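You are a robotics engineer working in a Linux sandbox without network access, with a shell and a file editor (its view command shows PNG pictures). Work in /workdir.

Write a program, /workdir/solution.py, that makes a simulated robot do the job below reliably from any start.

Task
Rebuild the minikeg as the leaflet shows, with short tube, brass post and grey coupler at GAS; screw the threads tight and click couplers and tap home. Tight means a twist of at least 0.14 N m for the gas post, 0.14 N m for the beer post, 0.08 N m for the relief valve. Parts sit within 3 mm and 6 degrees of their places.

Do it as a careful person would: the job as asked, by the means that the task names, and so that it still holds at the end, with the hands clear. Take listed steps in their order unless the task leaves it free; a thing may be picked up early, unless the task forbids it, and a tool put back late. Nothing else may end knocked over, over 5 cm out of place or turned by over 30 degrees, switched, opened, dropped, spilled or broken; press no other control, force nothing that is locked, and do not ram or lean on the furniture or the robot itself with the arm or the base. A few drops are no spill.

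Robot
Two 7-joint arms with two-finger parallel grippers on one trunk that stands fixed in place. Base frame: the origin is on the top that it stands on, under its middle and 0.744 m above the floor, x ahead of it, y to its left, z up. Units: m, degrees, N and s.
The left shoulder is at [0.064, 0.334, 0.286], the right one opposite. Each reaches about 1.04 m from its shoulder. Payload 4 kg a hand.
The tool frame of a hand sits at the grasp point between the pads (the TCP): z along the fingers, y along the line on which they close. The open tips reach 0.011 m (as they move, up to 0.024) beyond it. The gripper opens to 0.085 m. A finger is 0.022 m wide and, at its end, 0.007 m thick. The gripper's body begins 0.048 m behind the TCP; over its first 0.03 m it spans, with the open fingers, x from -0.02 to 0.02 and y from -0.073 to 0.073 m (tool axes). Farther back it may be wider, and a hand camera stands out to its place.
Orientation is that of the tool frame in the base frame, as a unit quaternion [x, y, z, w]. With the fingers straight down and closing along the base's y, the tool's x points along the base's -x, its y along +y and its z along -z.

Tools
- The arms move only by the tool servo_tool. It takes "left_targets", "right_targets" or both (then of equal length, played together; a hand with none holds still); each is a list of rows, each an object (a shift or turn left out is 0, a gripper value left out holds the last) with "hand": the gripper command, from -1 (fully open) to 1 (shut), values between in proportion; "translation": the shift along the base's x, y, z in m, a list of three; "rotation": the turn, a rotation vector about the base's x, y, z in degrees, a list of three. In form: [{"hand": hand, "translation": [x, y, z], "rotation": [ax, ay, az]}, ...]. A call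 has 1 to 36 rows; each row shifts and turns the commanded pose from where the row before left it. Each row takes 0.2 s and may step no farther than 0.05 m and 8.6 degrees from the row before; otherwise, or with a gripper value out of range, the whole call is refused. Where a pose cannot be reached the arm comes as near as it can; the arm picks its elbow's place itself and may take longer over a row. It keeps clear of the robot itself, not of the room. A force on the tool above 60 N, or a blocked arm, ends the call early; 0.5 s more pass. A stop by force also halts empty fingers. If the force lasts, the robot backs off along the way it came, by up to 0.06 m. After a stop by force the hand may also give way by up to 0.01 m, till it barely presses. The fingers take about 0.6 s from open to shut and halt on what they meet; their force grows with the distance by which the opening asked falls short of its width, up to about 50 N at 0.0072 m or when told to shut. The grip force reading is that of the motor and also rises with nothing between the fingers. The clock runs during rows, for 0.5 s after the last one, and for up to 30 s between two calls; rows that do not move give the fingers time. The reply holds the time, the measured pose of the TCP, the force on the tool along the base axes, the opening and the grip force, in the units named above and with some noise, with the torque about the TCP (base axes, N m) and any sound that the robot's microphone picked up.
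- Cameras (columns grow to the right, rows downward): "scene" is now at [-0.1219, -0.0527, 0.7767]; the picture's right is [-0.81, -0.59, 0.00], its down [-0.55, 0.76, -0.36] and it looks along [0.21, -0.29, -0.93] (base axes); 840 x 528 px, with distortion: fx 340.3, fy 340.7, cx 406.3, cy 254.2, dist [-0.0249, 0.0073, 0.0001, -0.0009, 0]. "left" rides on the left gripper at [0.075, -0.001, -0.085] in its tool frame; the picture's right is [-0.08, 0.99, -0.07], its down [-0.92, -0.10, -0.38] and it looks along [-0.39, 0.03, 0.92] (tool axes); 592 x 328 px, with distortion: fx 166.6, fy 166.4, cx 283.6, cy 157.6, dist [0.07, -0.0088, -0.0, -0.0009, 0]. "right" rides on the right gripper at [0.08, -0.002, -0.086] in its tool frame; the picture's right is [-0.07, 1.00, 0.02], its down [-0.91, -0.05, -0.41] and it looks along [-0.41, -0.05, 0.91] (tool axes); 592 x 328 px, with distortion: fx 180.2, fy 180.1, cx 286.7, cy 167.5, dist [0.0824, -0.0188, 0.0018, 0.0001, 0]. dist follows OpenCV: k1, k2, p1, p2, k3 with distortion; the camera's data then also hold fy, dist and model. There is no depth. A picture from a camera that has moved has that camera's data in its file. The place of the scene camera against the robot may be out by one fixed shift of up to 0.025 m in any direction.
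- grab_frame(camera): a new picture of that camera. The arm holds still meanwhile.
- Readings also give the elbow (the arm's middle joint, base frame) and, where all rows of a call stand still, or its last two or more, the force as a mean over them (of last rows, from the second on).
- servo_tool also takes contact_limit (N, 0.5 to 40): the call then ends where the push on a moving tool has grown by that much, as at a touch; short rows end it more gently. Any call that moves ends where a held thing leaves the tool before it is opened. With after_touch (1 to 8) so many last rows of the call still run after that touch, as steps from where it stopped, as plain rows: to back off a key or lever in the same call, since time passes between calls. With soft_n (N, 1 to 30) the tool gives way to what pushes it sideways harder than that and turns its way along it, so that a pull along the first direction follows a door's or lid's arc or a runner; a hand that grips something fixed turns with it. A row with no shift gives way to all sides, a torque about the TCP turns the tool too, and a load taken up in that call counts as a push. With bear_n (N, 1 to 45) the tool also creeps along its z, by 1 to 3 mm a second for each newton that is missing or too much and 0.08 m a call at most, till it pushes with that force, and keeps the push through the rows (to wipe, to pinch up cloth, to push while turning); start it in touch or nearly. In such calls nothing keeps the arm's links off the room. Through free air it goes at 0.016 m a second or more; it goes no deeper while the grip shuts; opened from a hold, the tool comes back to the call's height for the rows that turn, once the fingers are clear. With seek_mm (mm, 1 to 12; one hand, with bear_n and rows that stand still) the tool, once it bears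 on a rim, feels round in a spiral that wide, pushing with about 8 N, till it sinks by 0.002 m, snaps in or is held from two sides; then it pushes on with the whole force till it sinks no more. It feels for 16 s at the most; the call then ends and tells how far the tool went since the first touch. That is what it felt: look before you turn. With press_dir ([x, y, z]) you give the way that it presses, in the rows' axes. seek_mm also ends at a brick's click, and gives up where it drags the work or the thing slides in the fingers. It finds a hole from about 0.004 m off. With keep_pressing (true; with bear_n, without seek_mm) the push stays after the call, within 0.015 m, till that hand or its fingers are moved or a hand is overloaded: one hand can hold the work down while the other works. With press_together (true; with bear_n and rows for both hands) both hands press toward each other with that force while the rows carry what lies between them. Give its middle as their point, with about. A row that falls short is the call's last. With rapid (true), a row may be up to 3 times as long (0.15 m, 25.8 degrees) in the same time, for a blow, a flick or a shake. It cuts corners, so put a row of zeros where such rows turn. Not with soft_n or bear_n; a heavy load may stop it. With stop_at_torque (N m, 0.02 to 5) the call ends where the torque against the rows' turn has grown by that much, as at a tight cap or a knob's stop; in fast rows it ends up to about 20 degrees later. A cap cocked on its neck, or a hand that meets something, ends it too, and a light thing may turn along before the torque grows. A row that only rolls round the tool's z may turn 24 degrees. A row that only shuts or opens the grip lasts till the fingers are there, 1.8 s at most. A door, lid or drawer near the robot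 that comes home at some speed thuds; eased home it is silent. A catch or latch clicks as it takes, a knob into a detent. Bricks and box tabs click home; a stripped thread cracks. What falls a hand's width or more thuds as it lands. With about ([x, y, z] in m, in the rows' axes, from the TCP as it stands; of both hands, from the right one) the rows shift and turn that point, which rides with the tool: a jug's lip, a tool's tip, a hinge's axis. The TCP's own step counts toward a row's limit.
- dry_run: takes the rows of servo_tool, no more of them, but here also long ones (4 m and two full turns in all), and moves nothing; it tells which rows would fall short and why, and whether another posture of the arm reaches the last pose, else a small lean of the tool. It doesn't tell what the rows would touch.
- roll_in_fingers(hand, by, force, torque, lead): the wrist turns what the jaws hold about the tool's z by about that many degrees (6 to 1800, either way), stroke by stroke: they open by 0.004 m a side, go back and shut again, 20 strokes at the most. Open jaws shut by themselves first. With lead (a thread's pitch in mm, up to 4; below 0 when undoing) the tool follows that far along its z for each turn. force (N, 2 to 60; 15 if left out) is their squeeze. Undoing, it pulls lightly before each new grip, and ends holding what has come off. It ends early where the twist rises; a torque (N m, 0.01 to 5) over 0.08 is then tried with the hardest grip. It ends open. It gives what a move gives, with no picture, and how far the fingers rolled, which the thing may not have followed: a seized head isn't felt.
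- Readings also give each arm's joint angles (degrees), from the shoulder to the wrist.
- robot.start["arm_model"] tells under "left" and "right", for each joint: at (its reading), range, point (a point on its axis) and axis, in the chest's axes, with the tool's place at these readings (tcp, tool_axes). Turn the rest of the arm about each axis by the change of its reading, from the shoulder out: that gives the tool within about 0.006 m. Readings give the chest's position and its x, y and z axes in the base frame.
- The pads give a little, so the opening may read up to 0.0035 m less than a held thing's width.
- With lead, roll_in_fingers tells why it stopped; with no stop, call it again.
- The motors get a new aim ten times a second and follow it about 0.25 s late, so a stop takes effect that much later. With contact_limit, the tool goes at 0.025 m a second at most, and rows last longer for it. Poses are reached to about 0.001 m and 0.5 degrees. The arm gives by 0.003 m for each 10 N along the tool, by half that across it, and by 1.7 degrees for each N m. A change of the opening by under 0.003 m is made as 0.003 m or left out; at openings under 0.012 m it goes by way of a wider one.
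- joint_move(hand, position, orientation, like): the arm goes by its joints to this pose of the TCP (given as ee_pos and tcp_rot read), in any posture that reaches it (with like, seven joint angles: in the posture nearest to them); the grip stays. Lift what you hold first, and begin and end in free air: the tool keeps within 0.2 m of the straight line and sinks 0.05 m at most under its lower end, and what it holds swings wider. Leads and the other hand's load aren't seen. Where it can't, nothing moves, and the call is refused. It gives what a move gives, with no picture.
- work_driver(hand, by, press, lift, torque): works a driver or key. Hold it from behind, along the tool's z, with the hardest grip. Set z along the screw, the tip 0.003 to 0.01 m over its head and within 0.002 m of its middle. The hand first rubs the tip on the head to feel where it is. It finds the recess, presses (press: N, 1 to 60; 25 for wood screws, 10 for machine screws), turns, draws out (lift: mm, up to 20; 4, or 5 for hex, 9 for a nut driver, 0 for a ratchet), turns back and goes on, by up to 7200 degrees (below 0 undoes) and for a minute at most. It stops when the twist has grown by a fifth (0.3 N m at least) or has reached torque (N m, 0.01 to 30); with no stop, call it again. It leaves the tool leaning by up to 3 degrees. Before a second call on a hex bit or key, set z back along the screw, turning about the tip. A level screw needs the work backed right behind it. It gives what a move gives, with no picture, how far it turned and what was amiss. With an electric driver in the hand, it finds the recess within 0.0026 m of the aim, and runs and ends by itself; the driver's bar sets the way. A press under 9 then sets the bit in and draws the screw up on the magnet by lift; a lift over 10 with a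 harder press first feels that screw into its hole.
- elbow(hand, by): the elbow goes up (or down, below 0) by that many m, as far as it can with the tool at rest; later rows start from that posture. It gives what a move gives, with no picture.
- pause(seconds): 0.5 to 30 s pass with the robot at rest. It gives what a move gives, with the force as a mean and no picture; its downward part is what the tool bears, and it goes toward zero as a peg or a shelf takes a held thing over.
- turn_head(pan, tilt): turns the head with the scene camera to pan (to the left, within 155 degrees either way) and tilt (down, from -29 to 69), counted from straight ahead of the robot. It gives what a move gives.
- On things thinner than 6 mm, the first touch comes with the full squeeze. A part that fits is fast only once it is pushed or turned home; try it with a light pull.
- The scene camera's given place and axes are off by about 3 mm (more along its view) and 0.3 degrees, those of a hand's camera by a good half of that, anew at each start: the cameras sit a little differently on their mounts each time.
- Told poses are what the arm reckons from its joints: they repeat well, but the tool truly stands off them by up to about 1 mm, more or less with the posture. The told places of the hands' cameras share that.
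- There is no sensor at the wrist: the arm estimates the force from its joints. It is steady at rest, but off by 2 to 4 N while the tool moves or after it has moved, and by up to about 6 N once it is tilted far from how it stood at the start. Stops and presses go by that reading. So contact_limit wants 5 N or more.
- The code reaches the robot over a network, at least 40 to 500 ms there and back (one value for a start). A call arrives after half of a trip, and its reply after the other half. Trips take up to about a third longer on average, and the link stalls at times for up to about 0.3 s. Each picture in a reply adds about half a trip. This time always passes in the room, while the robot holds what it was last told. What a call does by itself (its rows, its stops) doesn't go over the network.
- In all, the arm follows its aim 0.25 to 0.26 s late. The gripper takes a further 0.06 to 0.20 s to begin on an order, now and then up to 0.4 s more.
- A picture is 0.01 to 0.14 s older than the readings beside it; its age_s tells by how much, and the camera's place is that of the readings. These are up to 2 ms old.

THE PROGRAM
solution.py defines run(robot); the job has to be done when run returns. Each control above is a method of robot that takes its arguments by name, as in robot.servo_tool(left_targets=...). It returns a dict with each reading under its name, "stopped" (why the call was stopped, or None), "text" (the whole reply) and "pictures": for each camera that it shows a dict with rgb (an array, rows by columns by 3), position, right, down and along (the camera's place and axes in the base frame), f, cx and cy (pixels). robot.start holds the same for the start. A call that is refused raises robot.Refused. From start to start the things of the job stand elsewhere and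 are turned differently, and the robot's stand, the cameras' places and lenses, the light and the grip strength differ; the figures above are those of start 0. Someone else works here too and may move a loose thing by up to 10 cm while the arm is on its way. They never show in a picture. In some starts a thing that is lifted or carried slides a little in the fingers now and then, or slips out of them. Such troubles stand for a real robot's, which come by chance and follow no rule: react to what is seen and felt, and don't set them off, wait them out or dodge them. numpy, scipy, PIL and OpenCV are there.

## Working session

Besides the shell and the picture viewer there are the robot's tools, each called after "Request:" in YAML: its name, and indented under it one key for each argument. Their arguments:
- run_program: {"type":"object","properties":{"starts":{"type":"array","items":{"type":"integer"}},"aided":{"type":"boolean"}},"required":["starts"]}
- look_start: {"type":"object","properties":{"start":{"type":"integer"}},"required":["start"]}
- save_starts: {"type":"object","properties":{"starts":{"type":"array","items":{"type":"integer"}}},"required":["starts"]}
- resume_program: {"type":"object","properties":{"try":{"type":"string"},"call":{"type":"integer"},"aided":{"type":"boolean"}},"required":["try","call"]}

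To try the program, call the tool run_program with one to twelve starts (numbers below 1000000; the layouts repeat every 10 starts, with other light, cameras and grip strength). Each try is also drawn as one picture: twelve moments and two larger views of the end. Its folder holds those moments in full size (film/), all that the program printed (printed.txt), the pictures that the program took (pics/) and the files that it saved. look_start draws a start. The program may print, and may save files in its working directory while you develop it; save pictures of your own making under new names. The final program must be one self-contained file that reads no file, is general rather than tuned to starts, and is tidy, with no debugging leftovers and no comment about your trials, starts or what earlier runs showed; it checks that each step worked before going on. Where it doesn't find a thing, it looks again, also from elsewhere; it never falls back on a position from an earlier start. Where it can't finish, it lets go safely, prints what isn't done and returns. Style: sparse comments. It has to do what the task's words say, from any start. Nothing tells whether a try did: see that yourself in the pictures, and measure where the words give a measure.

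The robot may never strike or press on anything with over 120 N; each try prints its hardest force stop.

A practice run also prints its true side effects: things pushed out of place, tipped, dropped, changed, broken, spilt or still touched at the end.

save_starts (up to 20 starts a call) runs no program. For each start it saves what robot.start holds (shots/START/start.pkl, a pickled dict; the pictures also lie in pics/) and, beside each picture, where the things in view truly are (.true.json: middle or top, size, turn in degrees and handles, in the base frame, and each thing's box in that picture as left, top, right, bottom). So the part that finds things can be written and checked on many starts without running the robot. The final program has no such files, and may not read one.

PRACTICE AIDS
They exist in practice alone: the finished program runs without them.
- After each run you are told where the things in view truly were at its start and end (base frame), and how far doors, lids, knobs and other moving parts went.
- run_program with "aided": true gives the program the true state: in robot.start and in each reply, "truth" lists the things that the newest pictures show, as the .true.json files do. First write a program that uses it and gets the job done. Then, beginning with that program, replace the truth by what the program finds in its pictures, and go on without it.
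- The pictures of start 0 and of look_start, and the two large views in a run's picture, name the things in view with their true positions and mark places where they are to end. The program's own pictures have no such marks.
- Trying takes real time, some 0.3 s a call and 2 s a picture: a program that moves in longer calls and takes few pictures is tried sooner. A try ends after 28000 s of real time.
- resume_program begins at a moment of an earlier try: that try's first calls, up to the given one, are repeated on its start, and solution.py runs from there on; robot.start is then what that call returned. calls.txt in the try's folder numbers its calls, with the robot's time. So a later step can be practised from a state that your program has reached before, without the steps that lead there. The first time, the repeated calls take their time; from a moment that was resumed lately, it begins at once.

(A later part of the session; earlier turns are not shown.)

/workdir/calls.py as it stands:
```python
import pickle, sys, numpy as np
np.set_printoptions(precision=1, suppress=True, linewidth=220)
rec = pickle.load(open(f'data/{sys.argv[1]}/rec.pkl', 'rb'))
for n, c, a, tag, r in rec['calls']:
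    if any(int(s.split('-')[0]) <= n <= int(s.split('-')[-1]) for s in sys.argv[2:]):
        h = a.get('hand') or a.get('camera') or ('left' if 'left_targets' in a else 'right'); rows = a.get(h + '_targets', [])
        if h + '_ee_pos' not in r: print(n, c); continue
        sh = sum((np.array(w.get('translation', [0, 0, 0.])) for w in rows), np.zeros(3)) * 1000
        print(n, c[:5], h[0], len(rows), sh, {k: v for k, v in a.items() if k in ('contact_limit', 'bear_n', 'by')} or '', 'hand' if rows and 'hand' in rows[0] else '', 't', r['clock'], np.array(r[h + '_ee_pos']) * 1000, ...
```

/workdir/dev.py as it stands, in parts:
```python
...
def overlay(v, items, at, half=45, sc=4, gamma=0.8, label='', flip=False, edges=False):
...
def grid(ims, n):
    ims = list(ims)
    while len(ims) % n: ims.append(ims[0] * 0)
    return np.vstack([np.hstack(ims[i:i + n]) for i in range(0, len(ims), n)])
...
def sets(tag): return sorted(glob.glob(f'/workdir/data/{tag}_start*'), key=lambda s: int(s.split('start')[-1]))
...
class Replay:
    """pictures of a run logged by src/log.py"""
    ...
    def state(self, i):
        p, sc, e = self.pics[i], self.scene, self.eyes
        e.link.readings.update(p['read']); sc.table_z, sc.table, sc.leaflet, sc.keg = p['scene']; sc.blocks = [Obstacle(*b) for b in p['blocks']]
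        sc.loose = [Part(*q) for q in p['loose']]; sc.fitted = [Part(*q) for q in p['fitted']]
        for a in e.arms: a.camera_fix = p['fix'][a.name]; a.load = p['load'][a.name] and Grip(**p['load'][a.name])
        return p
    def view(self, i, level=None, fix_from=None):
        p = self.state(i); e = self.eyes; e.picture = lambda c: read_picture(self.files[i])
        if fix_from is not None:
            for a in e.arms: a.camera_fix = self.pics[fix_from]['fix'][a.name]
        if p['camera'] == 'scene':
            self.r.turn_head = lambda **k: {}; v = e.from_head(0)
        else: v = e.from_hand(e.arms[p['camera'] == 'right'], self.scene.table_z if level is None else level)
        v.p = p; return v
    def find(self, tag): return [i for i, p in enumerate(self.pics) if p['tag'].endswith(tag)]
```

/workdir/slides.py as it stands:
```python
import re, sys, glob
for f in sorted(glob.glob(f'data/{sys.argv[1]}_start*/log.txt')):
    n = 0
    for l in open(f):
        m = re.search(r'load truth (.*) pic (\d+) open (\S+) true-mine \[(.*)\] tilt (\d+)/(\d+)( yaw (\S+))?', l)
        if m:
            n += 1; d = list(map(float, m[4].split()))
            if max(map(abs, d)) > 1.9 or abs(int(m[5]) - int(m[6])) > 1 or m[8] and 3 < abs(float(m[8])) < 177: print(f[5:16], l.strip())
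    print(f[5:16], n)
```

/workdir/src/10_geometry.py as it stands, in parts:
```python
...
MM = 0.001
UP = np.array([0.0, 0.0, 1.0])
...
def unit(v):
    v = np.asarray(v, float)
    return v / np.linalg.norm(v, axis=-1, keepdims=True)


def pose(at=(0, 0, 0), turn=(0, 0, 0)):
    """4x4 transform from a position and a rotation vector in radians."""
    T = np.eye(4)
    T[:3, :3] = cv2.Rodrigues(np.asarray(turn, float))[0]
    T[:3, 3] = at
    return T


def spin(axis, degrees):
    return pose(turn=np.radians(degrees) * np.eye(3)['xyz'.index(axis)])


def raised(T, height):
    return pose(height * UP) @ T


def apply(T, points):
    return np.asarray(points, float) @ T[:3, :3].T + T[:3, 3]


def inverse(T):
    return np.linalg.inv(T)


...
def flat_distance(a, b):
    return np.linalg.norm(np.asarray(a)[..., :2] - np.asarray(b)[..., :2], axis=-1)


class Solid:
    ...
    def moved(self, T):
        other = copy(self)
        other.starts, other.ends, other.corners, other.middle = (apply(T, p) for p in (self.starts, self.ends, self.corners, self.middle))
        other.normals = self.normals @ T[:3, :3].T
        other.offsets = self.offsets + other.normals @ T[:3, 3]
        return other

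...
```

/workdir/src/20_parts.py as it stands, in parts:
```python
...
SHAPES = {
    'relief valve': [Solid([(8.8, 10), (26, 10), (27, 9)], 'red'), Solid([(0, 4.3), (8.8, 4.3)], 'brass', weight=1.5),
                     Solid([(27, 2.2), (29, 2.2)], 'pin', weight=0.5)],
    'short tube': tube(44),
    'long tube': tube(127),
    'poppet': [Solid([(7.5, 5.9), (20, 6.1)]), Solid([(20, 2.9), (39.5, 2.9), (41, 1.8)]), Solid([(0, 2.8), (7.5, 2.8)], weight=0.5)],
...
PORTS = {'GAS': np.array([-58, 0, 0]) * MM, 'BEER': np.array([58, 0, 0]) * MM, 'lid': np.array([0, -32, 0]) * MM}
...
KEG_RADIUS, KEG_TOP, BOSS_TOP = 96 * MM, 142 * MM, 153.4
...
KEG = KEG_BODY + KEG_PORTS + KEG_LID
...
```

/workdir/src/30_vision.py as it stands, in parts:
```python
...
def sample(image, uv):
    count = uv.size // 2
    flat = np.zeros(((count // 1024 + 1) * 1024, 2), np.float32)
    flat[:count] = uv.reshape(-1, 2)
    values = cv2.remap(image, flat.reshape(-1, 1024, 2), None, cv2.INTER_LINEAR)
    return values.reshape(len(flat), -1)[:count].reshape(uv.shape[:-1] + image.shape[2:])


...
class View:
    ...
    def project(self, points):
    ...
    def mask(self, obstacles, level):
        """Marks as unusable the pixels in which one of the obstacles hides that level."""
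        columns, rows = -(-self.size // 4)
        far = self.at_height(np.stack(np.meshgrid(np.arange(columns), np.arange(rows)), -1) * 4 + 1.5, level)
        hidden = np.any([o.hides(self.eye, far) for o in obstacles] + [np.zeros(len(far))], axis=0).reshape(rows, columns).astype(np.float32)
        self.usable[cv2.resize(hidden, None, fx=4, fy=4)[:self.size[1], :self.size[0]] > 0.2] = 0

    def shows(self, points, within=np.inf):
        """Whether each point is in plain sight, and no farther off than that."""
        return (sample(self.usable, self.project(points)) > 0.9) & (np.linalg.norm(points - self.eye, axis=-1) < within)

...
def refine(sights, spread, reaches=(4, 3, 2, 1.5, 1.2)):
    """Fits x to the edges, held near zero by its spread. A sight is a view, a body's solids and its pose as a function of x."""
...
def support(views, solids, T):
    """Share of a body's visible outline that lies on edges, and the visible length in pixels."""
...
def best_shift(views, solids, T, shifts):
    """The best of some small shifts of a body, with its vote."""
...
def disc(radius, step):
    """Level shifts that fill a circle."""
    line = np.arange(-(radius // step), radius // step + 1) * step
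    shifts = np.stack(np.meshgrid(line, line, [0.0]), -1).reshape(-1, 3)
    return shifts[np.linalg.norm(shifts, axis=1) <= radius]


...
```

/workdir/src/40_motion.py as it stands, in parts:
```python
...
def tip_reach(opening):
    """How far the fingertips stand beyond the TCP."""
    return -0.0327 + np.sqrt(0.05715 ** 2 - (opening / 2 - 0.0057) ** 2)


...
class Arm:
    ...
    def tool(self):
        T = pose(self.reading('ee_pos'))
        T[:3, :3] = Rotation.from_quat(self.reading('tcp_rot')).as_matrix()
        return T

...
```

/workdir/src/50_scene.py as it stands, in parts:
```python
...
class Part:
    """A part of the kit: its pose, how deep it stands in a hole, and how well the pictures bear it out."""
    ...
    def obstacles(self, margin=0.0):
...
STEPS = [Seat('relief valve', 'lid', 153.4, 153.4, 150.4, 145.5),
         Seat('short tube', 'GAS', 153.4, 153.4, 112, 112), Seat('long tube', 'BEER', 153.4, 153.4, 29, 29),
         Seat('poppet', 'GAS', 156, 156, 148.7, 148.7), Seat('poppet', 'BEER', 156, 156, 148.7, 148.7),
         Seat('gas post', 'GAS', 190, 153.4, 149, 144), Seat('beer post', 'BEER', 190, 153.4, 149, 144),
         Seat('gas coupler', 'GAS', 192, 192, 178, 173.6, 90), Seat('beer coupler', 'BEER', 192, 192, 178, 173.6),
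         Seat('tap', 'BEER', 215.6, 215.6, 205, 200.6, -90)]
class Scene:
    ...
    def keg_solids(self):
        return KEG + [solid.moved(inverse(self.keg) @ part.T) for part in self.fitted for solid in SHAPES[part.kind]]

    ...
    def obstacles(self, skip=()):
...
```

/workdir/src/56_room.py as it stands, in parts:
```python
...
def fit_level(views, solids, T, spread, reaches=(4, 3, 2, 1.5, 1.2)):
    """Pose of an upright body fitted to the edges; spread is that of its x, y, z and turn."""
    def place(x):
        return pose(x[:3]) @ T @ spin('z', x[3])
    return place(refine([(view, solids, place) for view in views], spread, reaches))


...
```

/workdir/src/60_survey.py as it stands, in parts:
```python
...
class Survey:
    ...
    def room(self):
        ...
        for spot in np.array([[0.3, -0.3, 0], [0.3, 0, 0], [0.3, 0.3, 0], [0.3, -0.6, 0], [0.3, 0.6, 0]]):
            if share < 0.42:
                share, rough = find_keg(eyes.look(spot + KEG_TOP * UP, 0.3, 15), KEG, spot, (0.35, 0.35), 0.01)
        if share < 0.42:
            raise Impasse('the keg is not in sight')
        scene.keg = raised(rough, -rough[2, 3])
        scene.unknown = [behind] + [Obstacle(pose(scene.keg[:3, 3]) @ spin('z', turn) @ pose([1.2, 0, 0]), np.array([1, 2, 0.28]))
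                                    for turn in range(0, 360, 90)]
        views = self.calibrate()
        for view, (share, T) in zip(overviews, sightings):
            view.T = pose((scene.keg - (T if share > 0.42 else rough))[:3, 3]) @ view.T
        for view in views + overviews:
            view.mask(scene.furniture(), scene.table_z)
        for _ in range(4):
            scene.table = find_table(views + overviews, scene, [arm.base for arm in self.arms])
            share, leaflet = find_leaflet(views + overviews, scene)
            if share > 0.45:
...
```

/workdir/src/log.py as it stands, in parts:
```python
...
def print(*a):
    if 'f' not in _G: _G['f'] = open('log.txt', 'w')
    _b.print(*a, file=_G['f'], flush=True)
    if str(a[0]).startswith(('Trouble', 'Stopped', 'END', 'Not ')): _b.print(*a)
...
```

```bash
cd /workdir && cat > t26.py <<'E'
from dev import *
out={}
for run in sets('019'):
    R=Replay(run); n=run[-2:]
    last=R.pics[-1]; K=inverse(last['scene'][3]); final=[Part(k,K@T) for k,T,b in last['fitted']]
    if len(final)<10: final.append(Part('tap',inverse(last['scene'][3])@last['scene'][3]@pose(PORTS['BEER']+0.201*UP)@spin('z',-90)))
    for i in R.find('fit'):
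        R.state(i); sc=R.scene; v=R.view(i,sc.keg[2,3]+0.151); arm=v.arm
        if arm.load: v.mask(Part(arm.load.kind, arm.tool @ arm.load.T).obstacles(2 * MM), sc.table_z)
        keg=fit_level([v], sc.keg_solids(), sc.keg, [2*MM, 2*MM, 0.01 * MM, 0.5], (4,3, 2, 1.5, 1.2))
        done=len(sc.fitted)
        for j,seat in enumerate(STEPS):
            same=[k for k,s in enumerate(STEPS) if s.port==seat.port]
            top=max([k for k in same if k<done],default=None); nxt=min([k for k in same if k>=done],default=None)
            if j not in (top,nxt): continue
            present=j==top
            if j==4 and n in('40','44') and done>=6: present=False
            base=KEG+[s.moved(final[k].T) for k in range(done) if k!=j for s in SHAPES[final[k].kind]]
            own=[s.moved(final[j].T) for s in SHAPES[seat.kind]]
            Tb=best_shift([v],SHAPES[seat.kind][::2] if 'tube' in seat.kind else SHAPES[seat.kind],keg@final[j].T,disc(1.3*MM,0.6*MM))[1]
            own=[s.moved(inverse(keg)@Tb) for s in SHAPES[seat.kind]]
            s0,l0=support([v],base,keg); s1,l1=support([v],base+own,keg)
            ghost=[copy(s) for s in base]
            for g in ghost: g.weight=0
            s2,l2=support([v],own+ghost,keg)
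            near=flat_distance(arm.tool[:3,3],apply(keg,PORTS[seat.port]))<0.01
            out.setdefault((seat.kind,near,present),[]).append((l1*(s1-0.35)-l0*(s0-0.35),s2,l2))
for k in sorted(out):
    a=np.array(out[k]); ok=a[:,2]>25
    print(k,len(a),ok.sum(),'diff',np.percentile(a[ok,0],[0,10,50,90,100]).round(0) if ok.any() else '','share',np.percentile(a[ok,1],[0,10,50,90,100]) if ok.any() else '','len',np.percentile(a[:,2],[0,50]).round())
E
time python3 t26.py; grep -n "def fit_level" -A10 src/56_room.py; grep -n "def find_keg" -A22 src/56_room.py
```

```text
('beer coupler', np.False_, False) 12 12 diff [-57. -56. -44. -36. -29.] share [0.08 0.08 0.13 0.16 0.18] len [191. 214.]
('beer coupler', np.True_, False) 12 12 diff [-66. -49. -26. -10.  -7.] share [0.11 0.13 0.19 0.34 0.34] len [ 70. 158.]
('beer coupler', np.True_, True) 12 12 diff [13. 15. 40. 64. 66.] share [0.54 0.58 0.69 0.75 0.76] len [ 49. 163.]
('beer post', np.False_, False) 12 8 diff [-55. -55. -38. -14. -13.] share [0.1  0.1  0.13 0.23 0.27] len [  0. 182.]
('beer post', np.False_, True) 12 12 diff [32. 34. 42. 58. 64.] share [0.4  0.43 0.53 0.61 0.62] len [175. 192.]
('beer post', np.True_, False) 12 12 diff [-48. -42. -28. -21. -20.] share [0.15 0.17 0.19 0.23 0.26] len [114. 159.]
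('beer post', np.True_, True) 12 12 diff [14. 14. 23. 37. 41.] share [0.42 0.44 0.48 0.54 0.54] len [102. 166.]
('gas coupler', np.False_, False) 12 11 diff [-67. -67. -45. -18.  -6.] share [0.09 0.09 0.11 0.19 0.34] len [  0. 216.]
('gas coupler', np.False_, True) 24 20 diff [11. 31. 53. 62. 64.] share [0.55 0.57 0.62 0.83 0.85] len [  0. 205.]
('gas coupler', np.True_, False) 12 12 diff [-74. -69. -38. -15. -12.] share [0.1  0.11 0.21 0.29 0.35] len [ 69. 177.]
('gas coupler', np.True_, True) 6 6 diff [46. 52. 61. 68. 71.] share [0.55 0.57 0.61 0.65 0.66] len [215. 230.]
('gas post', np.False_, False) 12 9 diff [-83. -83. -47.  -2.   2.] share [0.08 0.09 0.12 0.33 0.44] len [  0. 136.]
('gas post', np.False_, True) 12 11 diff [18. 28. 44. 56. 57.] share [0.49 0.5  0.57 0.67 0.68] len [  0. 191.]
('gas post', np.True_, False) 12 12 diff [-50. -42. -29. -21. -19.] share [0.12 0.16 0.19 0.23 0.25] len [118. 144.]
('gas post', np.True_, True) 12 12 diff [-4.  9. 25. 45. 56.] share [0.3  0.45 0.55 0.62 0.67] len [ 75. 145.]
('long tube', np.False_, False) 24 21 diff [-1.  3.  5.  8. 11.] share [0.36 0.45 0.49 0.57 0.6 ] len [ 0. 56.]
('long tube', np.False_, True) 12 10 diff [-2. -0.  3.  5.  6.] share [0.31 0.34 0.41 0.47 0.5 ] len [ 0. 67.]
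('long tube', np.True_, False) 6 5 diff [1. 1. 2. 4. 4.] share [0.41 0.42 0.45 0.53 0.57] len [17. 28.]
('long tube', np.True_, True) 12 12 diff [ 0.  1.  5. 13. 21.] share [0.39 0.41 0.5  0.81 0.88] len [49. 53.]
('poppet', np.False_, False) 27 17 diff [-23. -17. -13.  -7.  -5.] share [0.1  0.11 0.18 0.26 0.32] len [ 0. 45.]
('poppet', np.False_, True) 22 14 diff [-2. -1.  8. 21. 29.] share [0.25 0.3  0.48 0.6  0.7 ] len [ 0. 59.]
('poppet', np.True_, False) 25 25 diff [-20. -11.  -8.  -2.  -2.] share [0.14 0.18 0.24 0.28 0.3 ] len [37. 51.]
('poppet', np.True_, True) 22 22 diff [-2.  1.  6. 10. 17.] share [0.17 0.32 0.39 0.55 0.64] len [37. 54.]
('relief valve', np.False_, True) 108 87 diff [ 5. 22. 29. 35. 45.] share [0.46 0.68 0.76 0.81 0.87] len [ 0. 87.]
('relief valve', np.True_, False) 6 6 diff [-9. -8. -2. -0.  0.] share [0.26 0.27 0.31 0.36 0.37] len [50. 65.]
('relief valve', np.True_, True) 6 6 diff [30. 31. 35. 38. 39.] share [0.73 0.73 0.77 0.79 0.81] len [92. 99.]
('short tube', np.False_, False) 13 7 diff [ 0.  0.  3.  9. 10.] share [0.33 0.39 0.47 0.6  0.62] len [ 0. 47.]
('short tube', np.False_, True) 13 6 diff [-2. -1.  2. 18. 18.] share [0.32 0.33 0.4  0.81 0.86] len [ 0. 17.]
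('short tube', np.True_, False) 5 5 diff [2. 3. 6. 7. 8.] share [0.44 0.48 0.54 0.6  0.63] len [39. 44.]
('short tube', np.True_, True) 11 11 diff [-4. -2.  3. 14. 17.] share [0.27 0.31 0.44 0.7  0.77] len [49. 53.]
('tap', np.True_, False) 12 12 diff [-90. -65. -25.  -4.  -4.] share [0.06 0.07 0.12 0.19 0.22] len [ 29. 119.]
('tap', np.True_, True) 6 6 diff [33. 39. 49. 61. 64.] share [0.54 0.55 0.62 0.72 0.73] len [174. 216.]
63:def fit_level(views, solids, T, spread, reaches=(4, 3, 2, 1.5, 1.2)):
64-    """Pose of an upright body fitted to the edges; spread is that of its x, y, z and turn."""
65-    def place(x):
66-        return pose(x[:3]) @ T @ spin('z', x[3])
67-    return place(refine([(view, solids, place) for view in views], spread, reaches))
68-
69-
70-def likeliest(views, options, *fitting):
71-    """Options (solids, pose), fitted and sorted by their evidence; each comes with its share of outline on edges."""
72-    rated = []
73-    for solids, T in options:
80:def find_keg(view, solids, near, half, height_spread):
81-    """The keg within half (x, y) of a place: the share of its outline that lies on edges, and its pose."""
82-    step = 0.003
83-    grid = level_grid(near + KEG_TOP * UP, half, step)
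84-    maps = line_maps([view], grid)
85-    angles = np.arange(2 * BINS) * np.pi / BINS
86-    rims = [sum(shifted(maps[i % BINS], radius / step * np.array([np.sin(a), -np.cos(a)])) for i, a in enumerate(angles))
87-            for radius in np.arange(0.078, 0.0901, 0.002)]
88-    bodies = [(KEG_BODY, pose(grid[i] - KEG_TOP * UP)) for i in peaks(np.max(rims, axis=0), 2, 6)]
89-    options = []
90-    for _, _, T in likeliest([view], bodies, [0.01, 0.01, height_spread, 0.01], (6, 4, 3, 2, 1.5))[:3]:
91-        turned = [best_shift([view], solids[len(KEG_BODY):], T @ spin('z', yaw), disc(0.005, 0.0015)) for yaw in range(0, 360, 4)]
92-        T = max(turned, key=lambda option: option[0])[1]
93-        options += [(solids, T), (solids, T @ spin('z', 180))]
94-
95-    def gas_is_redder(T):
96-        red, blue = (np.log(colour([view], solids, T, paint) + 10) for paint in ('red', 'blue'))
97-        return np.tanh(10 * (red - blue) @ [1, 0, -1])
98-    found = [(share, T) for share, _, T in likeliest([view], options, [0.005, 0.005, height_spread, 2])]
99-    return max(found, key=lambda option: option[0] + 0.05 * gas_is_redder(option[1]), default=(0, None))
100-
101-
102-def find_table(views, scene, standing):
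real	0m50.686s
user	1m20.014s
sys	0m0.614s
```

```bash
cd /workdir && cat > t22.py <<'E'
from dev import *
ims=[]
for run in sets('019')[:4]:
    R=Replay(run); F=R.find('fit'); 
    for k,port in ((1,'GAS'),(3,'GAS'),(6,'GAS'),(7,'GAS'),(10,'GAS'),(12,'BEER')):
        i=F[k]; R.state(i); sc=R.scene; v=R.view(i,sc.keg[2,3]+0.151)
        keg=fit_level([v], sc.keg_solids(), sc.keg, [2*MM, 2*MM, 0.01 * MM, 0.5], (4,3, 2, 1.5, 1.2))
        ims.append(overlay(v,[(SHAPES['poppet'],keg@pose(PORTS[port]+.1487*UP))]*(k>6),apply(keg,PORTS[port]+.168*UP),half=30,sc=4,label=f'{run[-2:]} {k}'))
cv2.imwrite('v/a.png',grid(ims,6))
E
python3 t22.py
```

```text
(no output)
```

View /workdir/v/a.png

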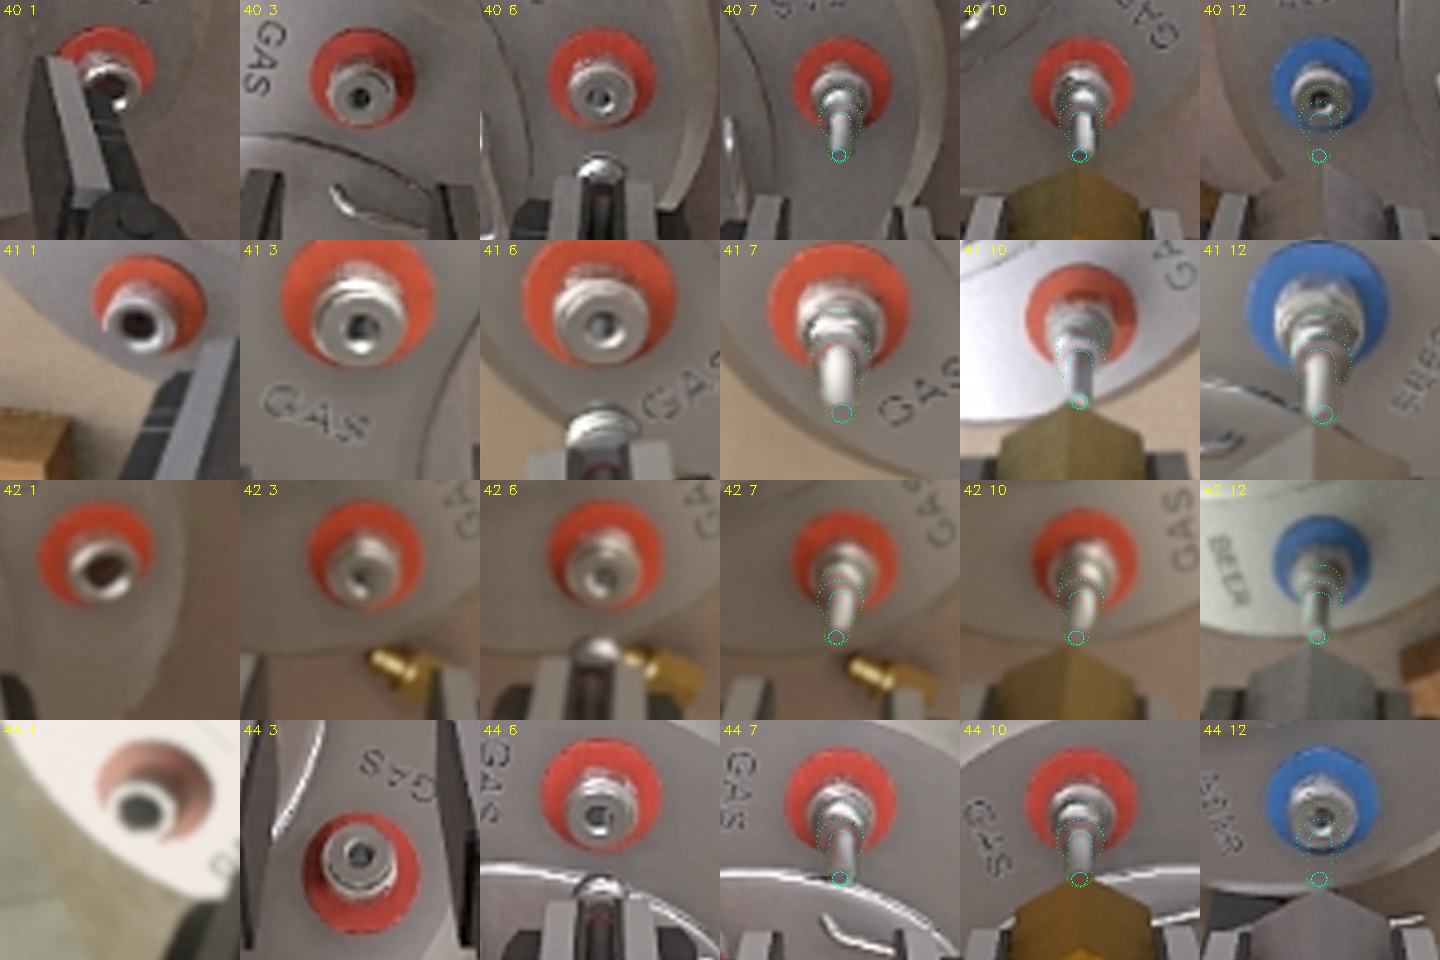

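```bash
cd /workdir && cat > t26.py <<'E'
from dev import *
out={}
for run in sets('019'):
    R=Replay(run); n=run[-2:]
    for i in R.find('fit')+R.find('calibrate'):
        cal=R.pics[i]['tag'].endswith('calibrate'); f0=R.find('fit')[0]
        R.state(i); sc=R.scene; v=R.view(i,sc.keg[2,3]+0.151,f0); arm=v.arm
        if cal: sc.keg=R.pics[f0]['scene'][3]
        if arm.load: v.mask(Part(arm.load.kind, arm.tool @ arm.load.T).obstacles(2 * MM), sc.table_z)
        keg=fit_level([v], sc.keg_solids(), sc.keg, [2*MM, 2*MM, 0.01 * MM, 0.5], (4,3, 2, 1.5, 1.2))
        done=len(sc.fitted)
        for j in (1,2,3,4):
            seat=STEPS[j]
            if done>j+2: continue
            present=done>j
            if j==4 and n in('40','44') and done>=6: present=False
            near=flat_distance(arm.tool[:3,3],apply(keg,PORTS[seat.port]))<0.01
            if j<3:
                mouth=disc(8*MM,0.7*MM); r=np.linalg.norm(mouth,axis=1); pts=apply(keg,PORTS[seat.port]+mouth+BOSS_TOP*MM*UP)
                if not v.shows(pts).all(): continue
                L=sample(v.rgb,v.project(pts)).mean(1)
                out.setdefault(('tube',near,present),[]).append((np.median(L[r<5*MM])/np.median(L[r>6*MM]),np.percentile(L[r<4.5*MM],75)/np.median(L[r>6*MM]),50))
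            else:
                stem=SHAPES['poppet'][1:2]
                T=keg@pose(PORTS[seat.port]+.1487*UP)
                vote,T=best_shift([v],stem,T,disc(1.6*MM,0.5*MM))
                s,l=support([v],stem,T)
                if v.shows(apply(T,stem[0].corners)).mean()>0.6: out.setdefault(('poppet',near,present),[]).append((s,vote/l,l))
for k in sorted(out):
    a=np.array(out[k])
    print(k,len(a),*[np.percentile(a[:,c],[0,5,10,50,90,95,100]) for c in (0,1)])
E
time python3 t26.py
```

```text
('poppet', np.False_, False) 132 [0.01 0.05 0.06 0.14 0.26 0.32 0.39] [-0.2  -0.16 -0.15 -0.06  0.09  0.1   0.22]
('poppet', np.False_, True) 12 [0.35 0.43 0.5  0.59 0.7  0.74 0.77] [0.13 0.23 0.32 0.43 0.5  0.5  0.51]
('poppet', np.True_, False) 11 [0.1  0.1  0.1  0.18 0.24 0.24 0.25] [-0.15 -0.12 -0.09 -0.04  0.05  0.06  0.07]
('poppet', np.True_, True) 14 [0.3  0.39 0.44 0.52 0.83 0.87 0.88] [0.19 0.22 0.24 0.31 0.51 0.53 0.55]
('tube', np.False_, False) 118 [0.12 0.2  0.23 0.34 0.46 0.53 0.67] [0.13 0.25 0.27 0.41 0.59 0.66 1.22]
('tube', np.False_, True) 14 [0.47 0.52 0.62 0.91 0.95 0.95 0.96] [0.71 0.75 0.81 1.01 1.05 1.12 1.26]
('tube', np.True_, True) 20 [0.54 0.55 0.56 0.87 0.94 0.97 0.98] [0.87 0.89 0.9  0.97 1.03 1.06 1.13]
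real	0m36.231s
user	0m47.394s
sys	0m1.006s
```

```bash
cd /workdir
grep -n "left the tool\|not in the hand" -B4 -A3 data/019_start44/log.txt | cut -c1-190; python3 calls.py 019_start44 774-784; python3 slides.py 019 | head -40
```

```text
189-      confirm -> moved [ 0.1 -0.2  0. ] true-mine [-0.1  0.9 -0.2] tilt 0/0 yaw 179
190-      load truth gas coupler pic 101 open 28.7 true-mine [ 1.2  0.5 -0.2] tilt 0/0 yaw 179
191-      sight_load -> [-0.7  0.  -0.7] [-0. -1.  0.] 0.75 180
192-  fit t=1538 n=781 pic=101 
193:      [782 joint_move] heard: thud | stopped (right hand): the held thing left the tool; the commanded pose is now the measured one
194:Trouble with the gas coupler: stopped (right hand): the held thing left the tool; the commanded pose is now the measured one
195-  recover t=1540 n=782 pic=101 
196-    examine t=1544 n=785 pic=101 [ 410.4 -646.7   -4. ] 0.000 promise 2.00
197-      examine -> None
--
247-      examine -> beer coupler [319.4 127.7  11.2] tilt 94 share 0.74 ev 263 true-mine [-0.4  0.3  0.8] tilt 94/94
248-  pick t=1993 n=1017 pic=156 beer coupler right slant 64 open 43 q [73. 63.  0. 63. 21. 77. 36.]
249-    confirm t=2004 n=1021 pic=156 
250-      confirm -> moved [ 0.6 -0.5 -0. ] true-mine [-1.   0.8  0.8] tilt 94/94
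251:      [1032 servo_tool] stopped in row 4 (right hand): the held thing left the tool; the commanded pose is now the measured one
252:Trouble with the beer coupler: it is not in the hand
253-  recover t=2020 n=1033 pic=157 
254-    examine t=2022 n=1034 pic=157 [319.8 127.   -4. ] 0.000 promise 2.00
255-      examine -> None
774 servo r 12 [ -0.   -0.2 -67.7] {'contact_limit': 10}  t 1530.2 [ 361.7 -722.3   36.2] F [-0.4 -0.1 -0.4] Tq [13.  8. 11.] w 42.8  
775 servo r 1 [ 0.1 -0.4 -2.2]   t 1531.2 [ 361.7 -722.    33.6] F [-0.3  0.1 -0.3] Tq [  2.   9. -16.] w 42.8  
776 servo r 1 [ 0.1 -0.7  0.4]   t 1532.2 [ 362.  -723.7   34.3] F [0.8 0.2 0.9] Tq [ 4. 31. -7.] w 42.8  
777 servo r 1 [-0.2  1.  -0.3]   t 1533.2 [ 361.4 -722.2   34.5] F [-0.6 -0.1 -0.3] Tq [ 6. -1. 19.] w 42.8  
778 servo r 1 [ 0.4 -0.5 -0.5]   t 1534.2 [ 362.1 -723.3   32.9] F [ 0.9 -0.4 -0.9] Tq [28. 23. -6.] w 42.8  
779 servo r 1 [0. 0. 0.]  hand t 1535.9 [ 361.9 -723.4   33.2] F [ 0.1 -0.6 -0.7] Tq [25. 25. -4.] w 28.7  
780 servo r 4 [-0.1  0.7 70.8]   t 1537.5 [ 362.6 -721.8  104.6] F [ 1.  -0.2  0.2] Tq [ 15.  31. -15.] w 28.7  
781 grab_frame
782 joint r 0 [0. 0. 0.]   t 1539.9 [ 415.6 -641.2  146.1] F [5.2 2.6 2.2] Tq [ 8. 74.  7.] w 0.0 thud stopped (right hand): the held thing left the tool
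783 servo r 1 [0. 0. 0.]  hand t 1540.9 [ 410.3 -646.7  144.4] F [ 0.6 -0.9 -0.2] Tq [26. 40. 14.] w 0.0  
784 servo r 1 [0. 0. 0.]  hand t 1542.3 [ 410.3 -646.8  144.5] F [ 0.7 -0.7 -0.2] Tq [24. 42. 13.] w 42.3  
019_start40 load truth relief valve pic 53 open 19.5 true-mine [ 2.5 -0.2 -0.1] tilt 90/90
019_start40 load truth gas post pic 80 open 30.0 true-mine [-2.3 -0.1  1.5] tilt 1/0
019_start40 36
019_start41 load truth tap pic 125 open 20.0 true-mine [-2.1 -0.6  0.9] tilt 1/0 yaw 0
019_start41 34
019_start42 load truth gas coupler pic 104 open 31.8 true-mine [-0.  -0.1  0.4] tilt 2/0 yaw 178
019_start42 34
019_start44 load truth short tube pic 59 open 15.1 true-mine [0.2 0.5 1.5] tilt 2/0
019_start44 load truth gas post pic 82 open 26.0 true-mine [-0.5  0.8  4.1] tilt 1/0
019_start44 load truth gas coupler pic 143 open 32.0 true-mine [0.5 0.2 1.4] tilt 2/0 yaw 180
019_start44 35
019_start45 load truth short tube pic 63 open 16.0 true-mine [0.7 0.3 0.1] tilt 3/0
019_start45 load truth short tube pic 64 open 16.0 true-mine [0.2 1.4 0.2] tilt 2/0
019_start45 load truth gas coupler pic 100 open 32.0 true-mine [ 2.1  1.3 -0.7] tilt 1/0 yaw 178
019_start45 32
019_start47 load truth relief valve pic 52 open 20.0 true-mine [-2.7 -0.3 -0.4] tilt 90/90
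019_start47 load truth long tube pic 72 open 14.8 true-mine [ 0.3 -1.3 -2.1] tilt 1/0
019_start47 load truth beer post pic 100 open 30.0 true-mine [-2.6 -1.   1.7] tilt 0/0
019_start47 load truth gas coupler pic 110 open 32.0 true-mine [-1.4  0.2  0.7] tilt 2/0 yaw 178
019_start47 load truth beer coupler pic 120 open 28.8 true-mine [-2.3 -0.5 -1.2] tilt 0/0
019_start47 34
```

```bash
cd /workdir && sed -n 119,148p data/019_start44/log.txt | cut -c1-170; cat > t22.py <<'E'
from dev import *
ims=[]
R=Replay('data/019_start44')
for i in (80,81,90,91):
    R.state(i); sc=R.scene; v=R.view(i,sc.keg[2,3]+0.0); arm=v.arm
    if not arm.load: continue
    T=arm.tool@arm.load.T; S=SHAPES[arm.load.kind]
    print(i,arm.load.kind,[ (z,round(support([v],S,raised(T,-z*MM))[0],2)) for z in range(-2,8)])
    ims.append(overlay(v,[(S,T)],apply(T,[0,0,0.024]),half=55,sc=3,label=f'{i}'))
cv2.imwrite('v/a.png',grid(ims,4))
E
python3 t22.py | sed 's/np.float64//g'
```

```text
      sight_load -> [ 0.3  0.  -0.2] [ 0.7  0.1 -0.4] 0.65 221
    examine t=874 n=431 pic=77 [ 365.2 -722.8   -4. ] 0.000 promise 2.00
      examine -> gas post [ 365.  -723.1   20. ] tilt 0 share 0.71 ev 222 true-mine [-0.   0.1  0. ] tilt 0/0
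  pick t=884 n=436 pic=79 gas post right slant 0 open 40 q [-52.  46.   0.  96.   0.  39. -67.]
    confirm t=890 n=438 pic=79 
      confirm -> moved [ 0.3  0.2 -0. ] true-mine [-0.4 -0.   0. ] tilt 0/0
      load truth gas post pic 81 open 26.0 true-mine [-0.2  0.2  0.6] tilt 0/0
      sight_load -> [0.5 0.  0. ] [0.  0.6 1. ] 0.67 140
  fit t=905 n=451 pic=81 
      load truth gas post pic 82 open 26.0 true-mine [-0.5  0.8  4.1] tilt 1/0
      sight_load -> [1.3 0.  0.6] [0.  1.8 0.7] 0.48 149
      sight_keg -> [-0.3  0.9  0. ] [0.  0.  0.1] 0.66 266
   peck [0. 0. 0.] 152.27278521078364
      [474 servo_tool] heard: thud
   peck [0. 0. 0.] 152.472905087609
   peck [0. 0. 0.] 152.87290508844782
   peck [-0.  0.  0.] 155.87302488777016
   peck [-0.  0.  0.] 152.27302496563271
   peck [-0. -0.  0.] 155.57326519450805
   peck [ 0. -0.  0.] 152.47356465868776
   peck [0. 0. 0.] 155.5730852015119
   peck [0. 0. 0.] 157.87302504306626
   peck [0. 0. 0.] 157.37308509709152
   peck [0. 0. 0.] 146.4745233900031
   rests 144.87434408632865
    screw t=1008 n=550 pic=82 
      [551 roll_in_fingers] fingers rolled: 120.0 | sum 120.0 q7 -82 open 38.8 at [ 323.6 -241.2  163.1] F [ 0.  -0.3 -0.2]
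      [604 roll_in_fingers] fingers rolled: 22.0 | stopped: the twist at the wrist rose to the torque asked for | sum 1462.0 q7 -73 open 44.9 at [ 321.3 -239.3  163.3] F 
   home 137.2733248938584
    fit -> true-mine [-1.4  1.6 -1. ] tilt 0/0
80 gas post [(-2, (0.35)), (-1, (0.42)), (0, (0.63)), (1, (0.54)), (2, (0.48)), (3, (0.38)), (4, (0.22)), (5, (0.15)), (6, (0.17)), (7, (0.18))]
81 gas post [(-2, (0.0)), (-1, (0.0)), (0, (0.0)), (1, (0.0)), (2, (0.0)), (3, (0.0)), (4, (0.0)), (5, (0.0)), (6, (0.0)), (7, (0.0))]
90 beer post [(-2, (0.52)), (-1, (0.7)), (0, (0.44)), (1, (0.28)), (2, (0.23)), (3, (0.17)), (4, (0.14)), (5, (0.16)), (6, (0.15)), (7, (0.12))]
91 beer post [(-2, (0.7)), (-1, (0.83)), (0, (0.0)), (1, (0.0)), (2, (0.0)), (3, (0.0)), (4, (0.0)), (5, (0.0)), (6, (0.0)), (7, (0.0))]
```

View /workdir/v/a.png

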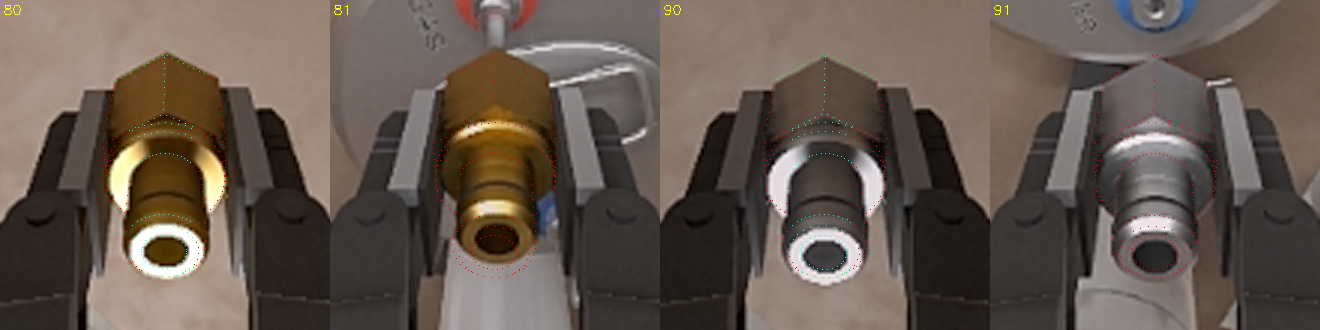

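```bash
cd /workdir
cat > t27.py <<'E'
from dev import *
import time
def held_pose(view, load, opening):
    solids, pinch = SHAPES[load.kind], pose([0, 0, tip_reach(opening) - 5 * MM])
    down = unit(-view.tool[2, :3] * [1, 0, 1]); aside = np.cross([0, 1, 0], down)
    def held(x):
        return view.tool @ pinch @ pose(x[0] * down + x[1] * aside) @ spin('y', x[2]) @ inverse(pinch) @ load.T @ spin('z', x[3])
    def fitted(start):
        x = start + refine([(view, solids, lambda x: held(start + x))], [1.5 * MM, 0.3 * MM, 1.5, 2], (3, 2, 1.5, 1.2))
        share, length = support([view], solids, held(x))
        return (share - 0.25) * length * (1 - 0.01 * abs(x[0]) / MM - 0.01 * abs(x[2])), share, x
    slides = np.arange(0, 12, 0.7) * MM
    starts = []
    for tilt in range(-15, 16, 3):
        vote, T = best_shift([view], solids, held([0, 0, tilt, 0]), np.outer(slides, view.tool[:3, :3] @ down))
        starts.append((vote, np.linalg.norm((T - held([0, 0, tilt, 0]))[:3, 3]), 0, tilt, 0))
    _, share, x = max((fitted(np.array(s[1:])) for s in sorted(starts)[-3:] + [np.zeros(5)]), key=lambda f: f[0])
    return inverse(view.tool) @ held(x), share, x
rng=np.random.default_rng(0); out={}
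for run in sets('019'):
    R=Replay(run)
    for i,p in enumerate(R.pics):
        if not p['load'].get(p['camera']): continue
        R.state(i); arm=R.eyes.arms[p['camera']=='right']; v=R.view(i,arm.tool[2,3]-0.03); L=arm.load
        t=time.time(); T,s,x=held_pose(v,L,arm.opening); t=time.time()-t
        d=v.tool[:3,:3]@(T-L.T)[:3,3]*1000
        sl=rng.uniform(2,7)*MM; ti=rng.uniform(-6,6); pinch=pose([0,0,0.018])
        L2=replace(L,T=inverse(v.tool)@raised(v.tool@pinch@spin('y',ti)@inverse(pinch)@L.T,sl)); T2,s2,x2=held_pose(v,L2,arm.opening); d2=v.tool[:3,:3]@(T2-L.T)[:3,3]*1000
        out.setdefault((L.kind,L.slant>1),[]).append((np.hypot(*d[:2]),d[2],x[2],x[3],s,np.hypot(*d2[:2]),d2[2]))
        if np.linalg.norm(d)>2: print(run[-2:],i,p['tag'],L.kind,round(L.slant),d,x[2:],round(s,2))
for k in sorted(out):
    a=np.array(out[k]); print(k,len(a),'lat',np.percentile(a[:,0],[50,100]),'z',np.percentile(a[:,1],[0,50,100]),'tilt',np.percentile(a[:,2],[0,50,100]),'yaw',np.percentile(a[:,3],[0,100]),'share',np.percentile(a[:,4],[0,50]),'| lat',np.percentile(a[:,5],[50,100]),'z',np.percentile(a[:,6],[0,50,100]))
print(t)
E
time python3 t27.py | sed 's/np.False_/F/; s/np.True_/T/'
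```

```text
40 47 install/set_down relief valve 110 [0.01 0.08 2.6 ] [5.67 0.01] 0.6
40 62 install/pick short tube 0 [-1.71 -0.83 -0.66] [-2.47 -0.01] 0.73
40 63 install/fit short tube 0 [-0.65  2.01  0.89] [-2.66 -0.01] 0.43
40 67 install/fit long tube 0 [ 2.4  -7.58  0.92] [ 3.6  -0.02] 0.69
40 70 install/pick poppet 0 [-2.9  -1.36 -1.84] [-6.46  0.  ] 0.87
40 71 install/fit poppet 0 [-7.24  1.6  -6.22] [-15.29   0.  ] 0.65
40 74 install/pick poppet 0 [-1.22  0.84 -2.75] [-3.04 -0.  ] 0.81
40 75 install/fit poppet 0 [-5.52 -1.78 -4.96] [-11.97  -0.  ] 0.66
41 60 install/pick long tube 0 [ 5.47  9.07 -0.07] [4.76 0.02] 0.62
41 61 install/fit long tube 0 [ 6.55 -4.41  0.28] [ 3.55 -0.02] 0.58
41 64 install/pick poppet 0 [-2.56 -3.76 -2.9 ] [-9.32 -0.  ] 0.69
41 69 install/fit poppet 0 [-5.6  -1.09 -6.3 ] [-11.83  -0.  ] 0.59
41 95 install/set_down beer post 60 [-0.6   0.    2.31] [ 0.62 -0.81] 0.65
42 60 install/pick short tube 0 [-1.87  0.13  0.91] [-2.39 -0.01] 0.59
42 61 install/fit short tube 0 [-0.43 -1.82  0.73] [-2.39  0.05] 0.57
42 64 install/pick long tube 0 [-7.94  5.   -2.08] [ 4.22 -0.04] 0.85
42 65 install/fit long tube 0 [-2.57  8.42 -1.94] [ 3.98 -0.01] 0.55
42 69 install/fit poppet 0 [ -0.35  -1.61 -10.59] [-3.29  0.  ] 0.36
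42 72 install/pick poppet 0 [-4.09 -6.01 -2.55] [-15.04   0.  ] 0.69
42 73 install/fit poppet 0 [ 0.87 -2.86 -2.37] [-6.1  0. ] 0.84
42 118 install/pick beer coupler 0 [ 0.1  -0.02 -2.26] [0.44 0.02] 0.64
42 119 install/fit beer coupler 0 [ 0.02 -0.07 -2.15] [-0.06 -0.02] 0.54
44 49 install/set_down relief valve 60 [ 0.9  -0.51 -2.78] [-3.11 -0.01] 0.83
44 59 install/fit short tube 60 [-1.89  0.94 -0.09] [2.78 0.01] 0.7
44 62 install/pick long tube 0 [-9.    5.5   0.66] [ 4.75 -0.07] 0.8
44 63 install/fit long tube 0 [ -6.04 -12.11   0.15] [-6.12  0.05] 0.68
44 66 install/pick poppet 0 [-0.13 -1.68 -1.34] [-3.35  0.  ] 0.76
44 67 install/fit poppet 0 [-0.89 -1.03 -9.55] [-2.86 -0.  ] 0.4
44 70 install/pick poppet 0 [-1.44 -0.69 -3.94] [-3.24  0.  ] 0.86
44 81 install/fit gas post 0 [ 0.05  0.01 -3.16] [-0.01 -0.6 ] 0.63
44 94 install/pick gas coupler 64 [ 0.01  0.05 -2.03] [ 3.76 -1.81] 0.64
45 47 install/set_down relief valve 90 [-0.16 -0.08 -2.97] [ 9.32 -0.  ] 0.74
45 67 install/fit long tube 0 [-3.08 14.81  1.73] [6.84 0.04] 0.59
45 70 install/pick poppet 0 [-0.12 -1.43 -1.4 ] [-2.96 -0.  ] 0.81
45 74 install/pick poppet 0 [-5.19 -2.56 -4.38] [-11.96  -0.  ] 0.78
47 67 install/fit short tube 0 [-1.58 -2.    0.52] [3.32 0.02] 0.72
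47 70 install/pick long tube 0 [ 5.05 -9.6   0.88] [ 4.91 -0.04] 0.8
47 71 install/fit long tube 0 [0.83 1.92 0.58] [-0.91 -0.04] 0.74
47 75 install/fit poppet 0 [ 1.84  2.34 -5.38] [-6.09 -0.  ] 0.59
('beer coupler', F) 12 lat [0.97 1.22] z [-2.26 -0.11  0.78] tilt [-3.51 -2.4   0.69] yaw [-0.08  0.02] share [0.52 0.62] | lat [0.72 3.08] z [-2.55  0.58  3.25]
('beer coupler', T) 16 lat [0.12 0.5 ] z [-0.93 -0.2   1.28] tilt [-0.83 -0.11  0.89] yaw [-0.12  0.09] share [0.6  0.68] | lat [0.31 3.72] z [-1.19  0.15  1.75]
('beer post', F) 12 lat [0.1  0.39] z [-0.82 -0.03  1.36] tilt [-0.85 -0.36  0.19] yaw [-1.36  0.47] share [0.46 0.65] | lat [0.26 0.42] z [-3.61  0.33  2.23]
('beer post', T) 18 lat [0.09 0.6 ] z [-1.44  0.26  2.31] tilt [-2.2  -0.08  0.69] yaw [-0.96  3.54] share [0.46 0.6 ] | lat [0.35 0.58] z [-1.5   0.29  2.96]
('gas coupler', F) 13 lat [0.35 0.55] z [-0.81  0.32  1.22] tilt [-1.05 -0.6  -0.08] yaw [-3.49  1.13] share [0.52 0.63] | lat [0.64 1.45] z [-1.26  0.34  1.76]
('gas coupler', T) 14 lat [0.13 0.86] z [-2.03  0.2   1.86] tilt [-0.12  0.97  3.76] yaw [-2.21  2.68] share [0.53 0.64] | lat [0.17 0.75] z [-3.86  0.29  4.52]
('gas post', F) 12 lat [0.05 0.49] z [-3.16 -0.56  0.5 ] tilt [-1.02 -0.11  2.88] yaw [-0.92  0.63] share [0.52 0.64] | lat [0.21 0.76] z [-2.33 -0.47  1.06]
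('gas post', T) 16 lat [0.05 0.32] z [-1.44 -0.1   1.07] tilt [-0.44  0.18  0.53] yaw [-0.55  0.92] share [0.52 0.64] | lat [0.3  0.67] z [-1.93 -0.16  2.53]
('long tube', F) 12 lat [ 9.09 15.13] z [-2.08  0.62  1.73] tilt [-6.12  3.79  6.84] yaw [-0.07  0.1 ] share [0.55 0.71] | lat [10.43 12.8 ] z [-3.84  0.57  2.93]
('poppet', F) 24 lat [1.58 7.41] z [-10.59  -2.11   1.34] tilt [-15.29  -3.2    0.05] yaw [-0.01  0.  ] share [0.36 0.69] | lat [1.52 5.76] z [-5.63 -0.28  6.57]
('relief valve', F) 12 lat [0.65 0.86] z [-1.71  0.2   0.7 ] tilt [0.12 2.52 3.02] yaw [-0.01  0.01] share [0.59 0.72] | lat [0.75 1.21] z [-2.   -0.59  1.65]
('relief valve', T) 20 lat [0.09 1.03] z [-2.97  0.11  2.6 ] tilt [-3.11 -0.17  9.32] yaw [-0.04  0.02] share [0.44 0.71] | lat [0.46 1.56] z [-3.43  0.2   8.15]
('short tube', F) 10 lat [1.49 2.55] z [-0.89  0.25  0.91] tilt [-2.66 -1.26  3.32] yaw [-0.04  0.05] share [0.43 0.62] | lat [1.01 2.42] z [-1.4   0.38  1.95]
('short tube', T) 2 lat [1.13 2.11] z [-0.09  0.25  0.6 ] tilt [0.13 1.45 2.78] yaw [0.01 0.01] share [0.7  0.71] | lat [1.27 2.31] z [-0.3   0.37  1.04]
('tap', F) 12 lat [0.12 0.43] z [-1.19  0.2   1.21] tilt [-0.73 -0.12  0.12] yaw [-1.45  0.89] share [0.44 0.55] | lat [0.57 2.77] z [-3.87  0.77  3.46]
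0.10843896865844727
real	0m46.338s
user	0m46.824s
sys	0m1.331s
```

```bash
cd /workdir && cat > t22.py <<'E'
from dev import *
ims=[]
for n,I in ((40,(63,67,71,58)),(42,(64,65,69,119)),(44,(62,63,59,67))):
    R=Replay(f'data/019_start{n}')
    for i in I:
        p=R.state(i); arm=R.eyes.arms[p['camera']=='right']; v=R.view(i,arm.tool[2,3]-0.03)
        T=arm.tool@arm.load.T; S=SHAPES[arm.load.kind]
        ims.append(overlay(v,[(S,T)],apply(arm.tool,[0,0,0.04]),half=45,sc=3.4,label=f'{n} {i} {arm.load.kind}'))
cv2.imwrite('v/a.png',grid(ims,4))
E
python3 t22.py
```

```text
(no output)
```

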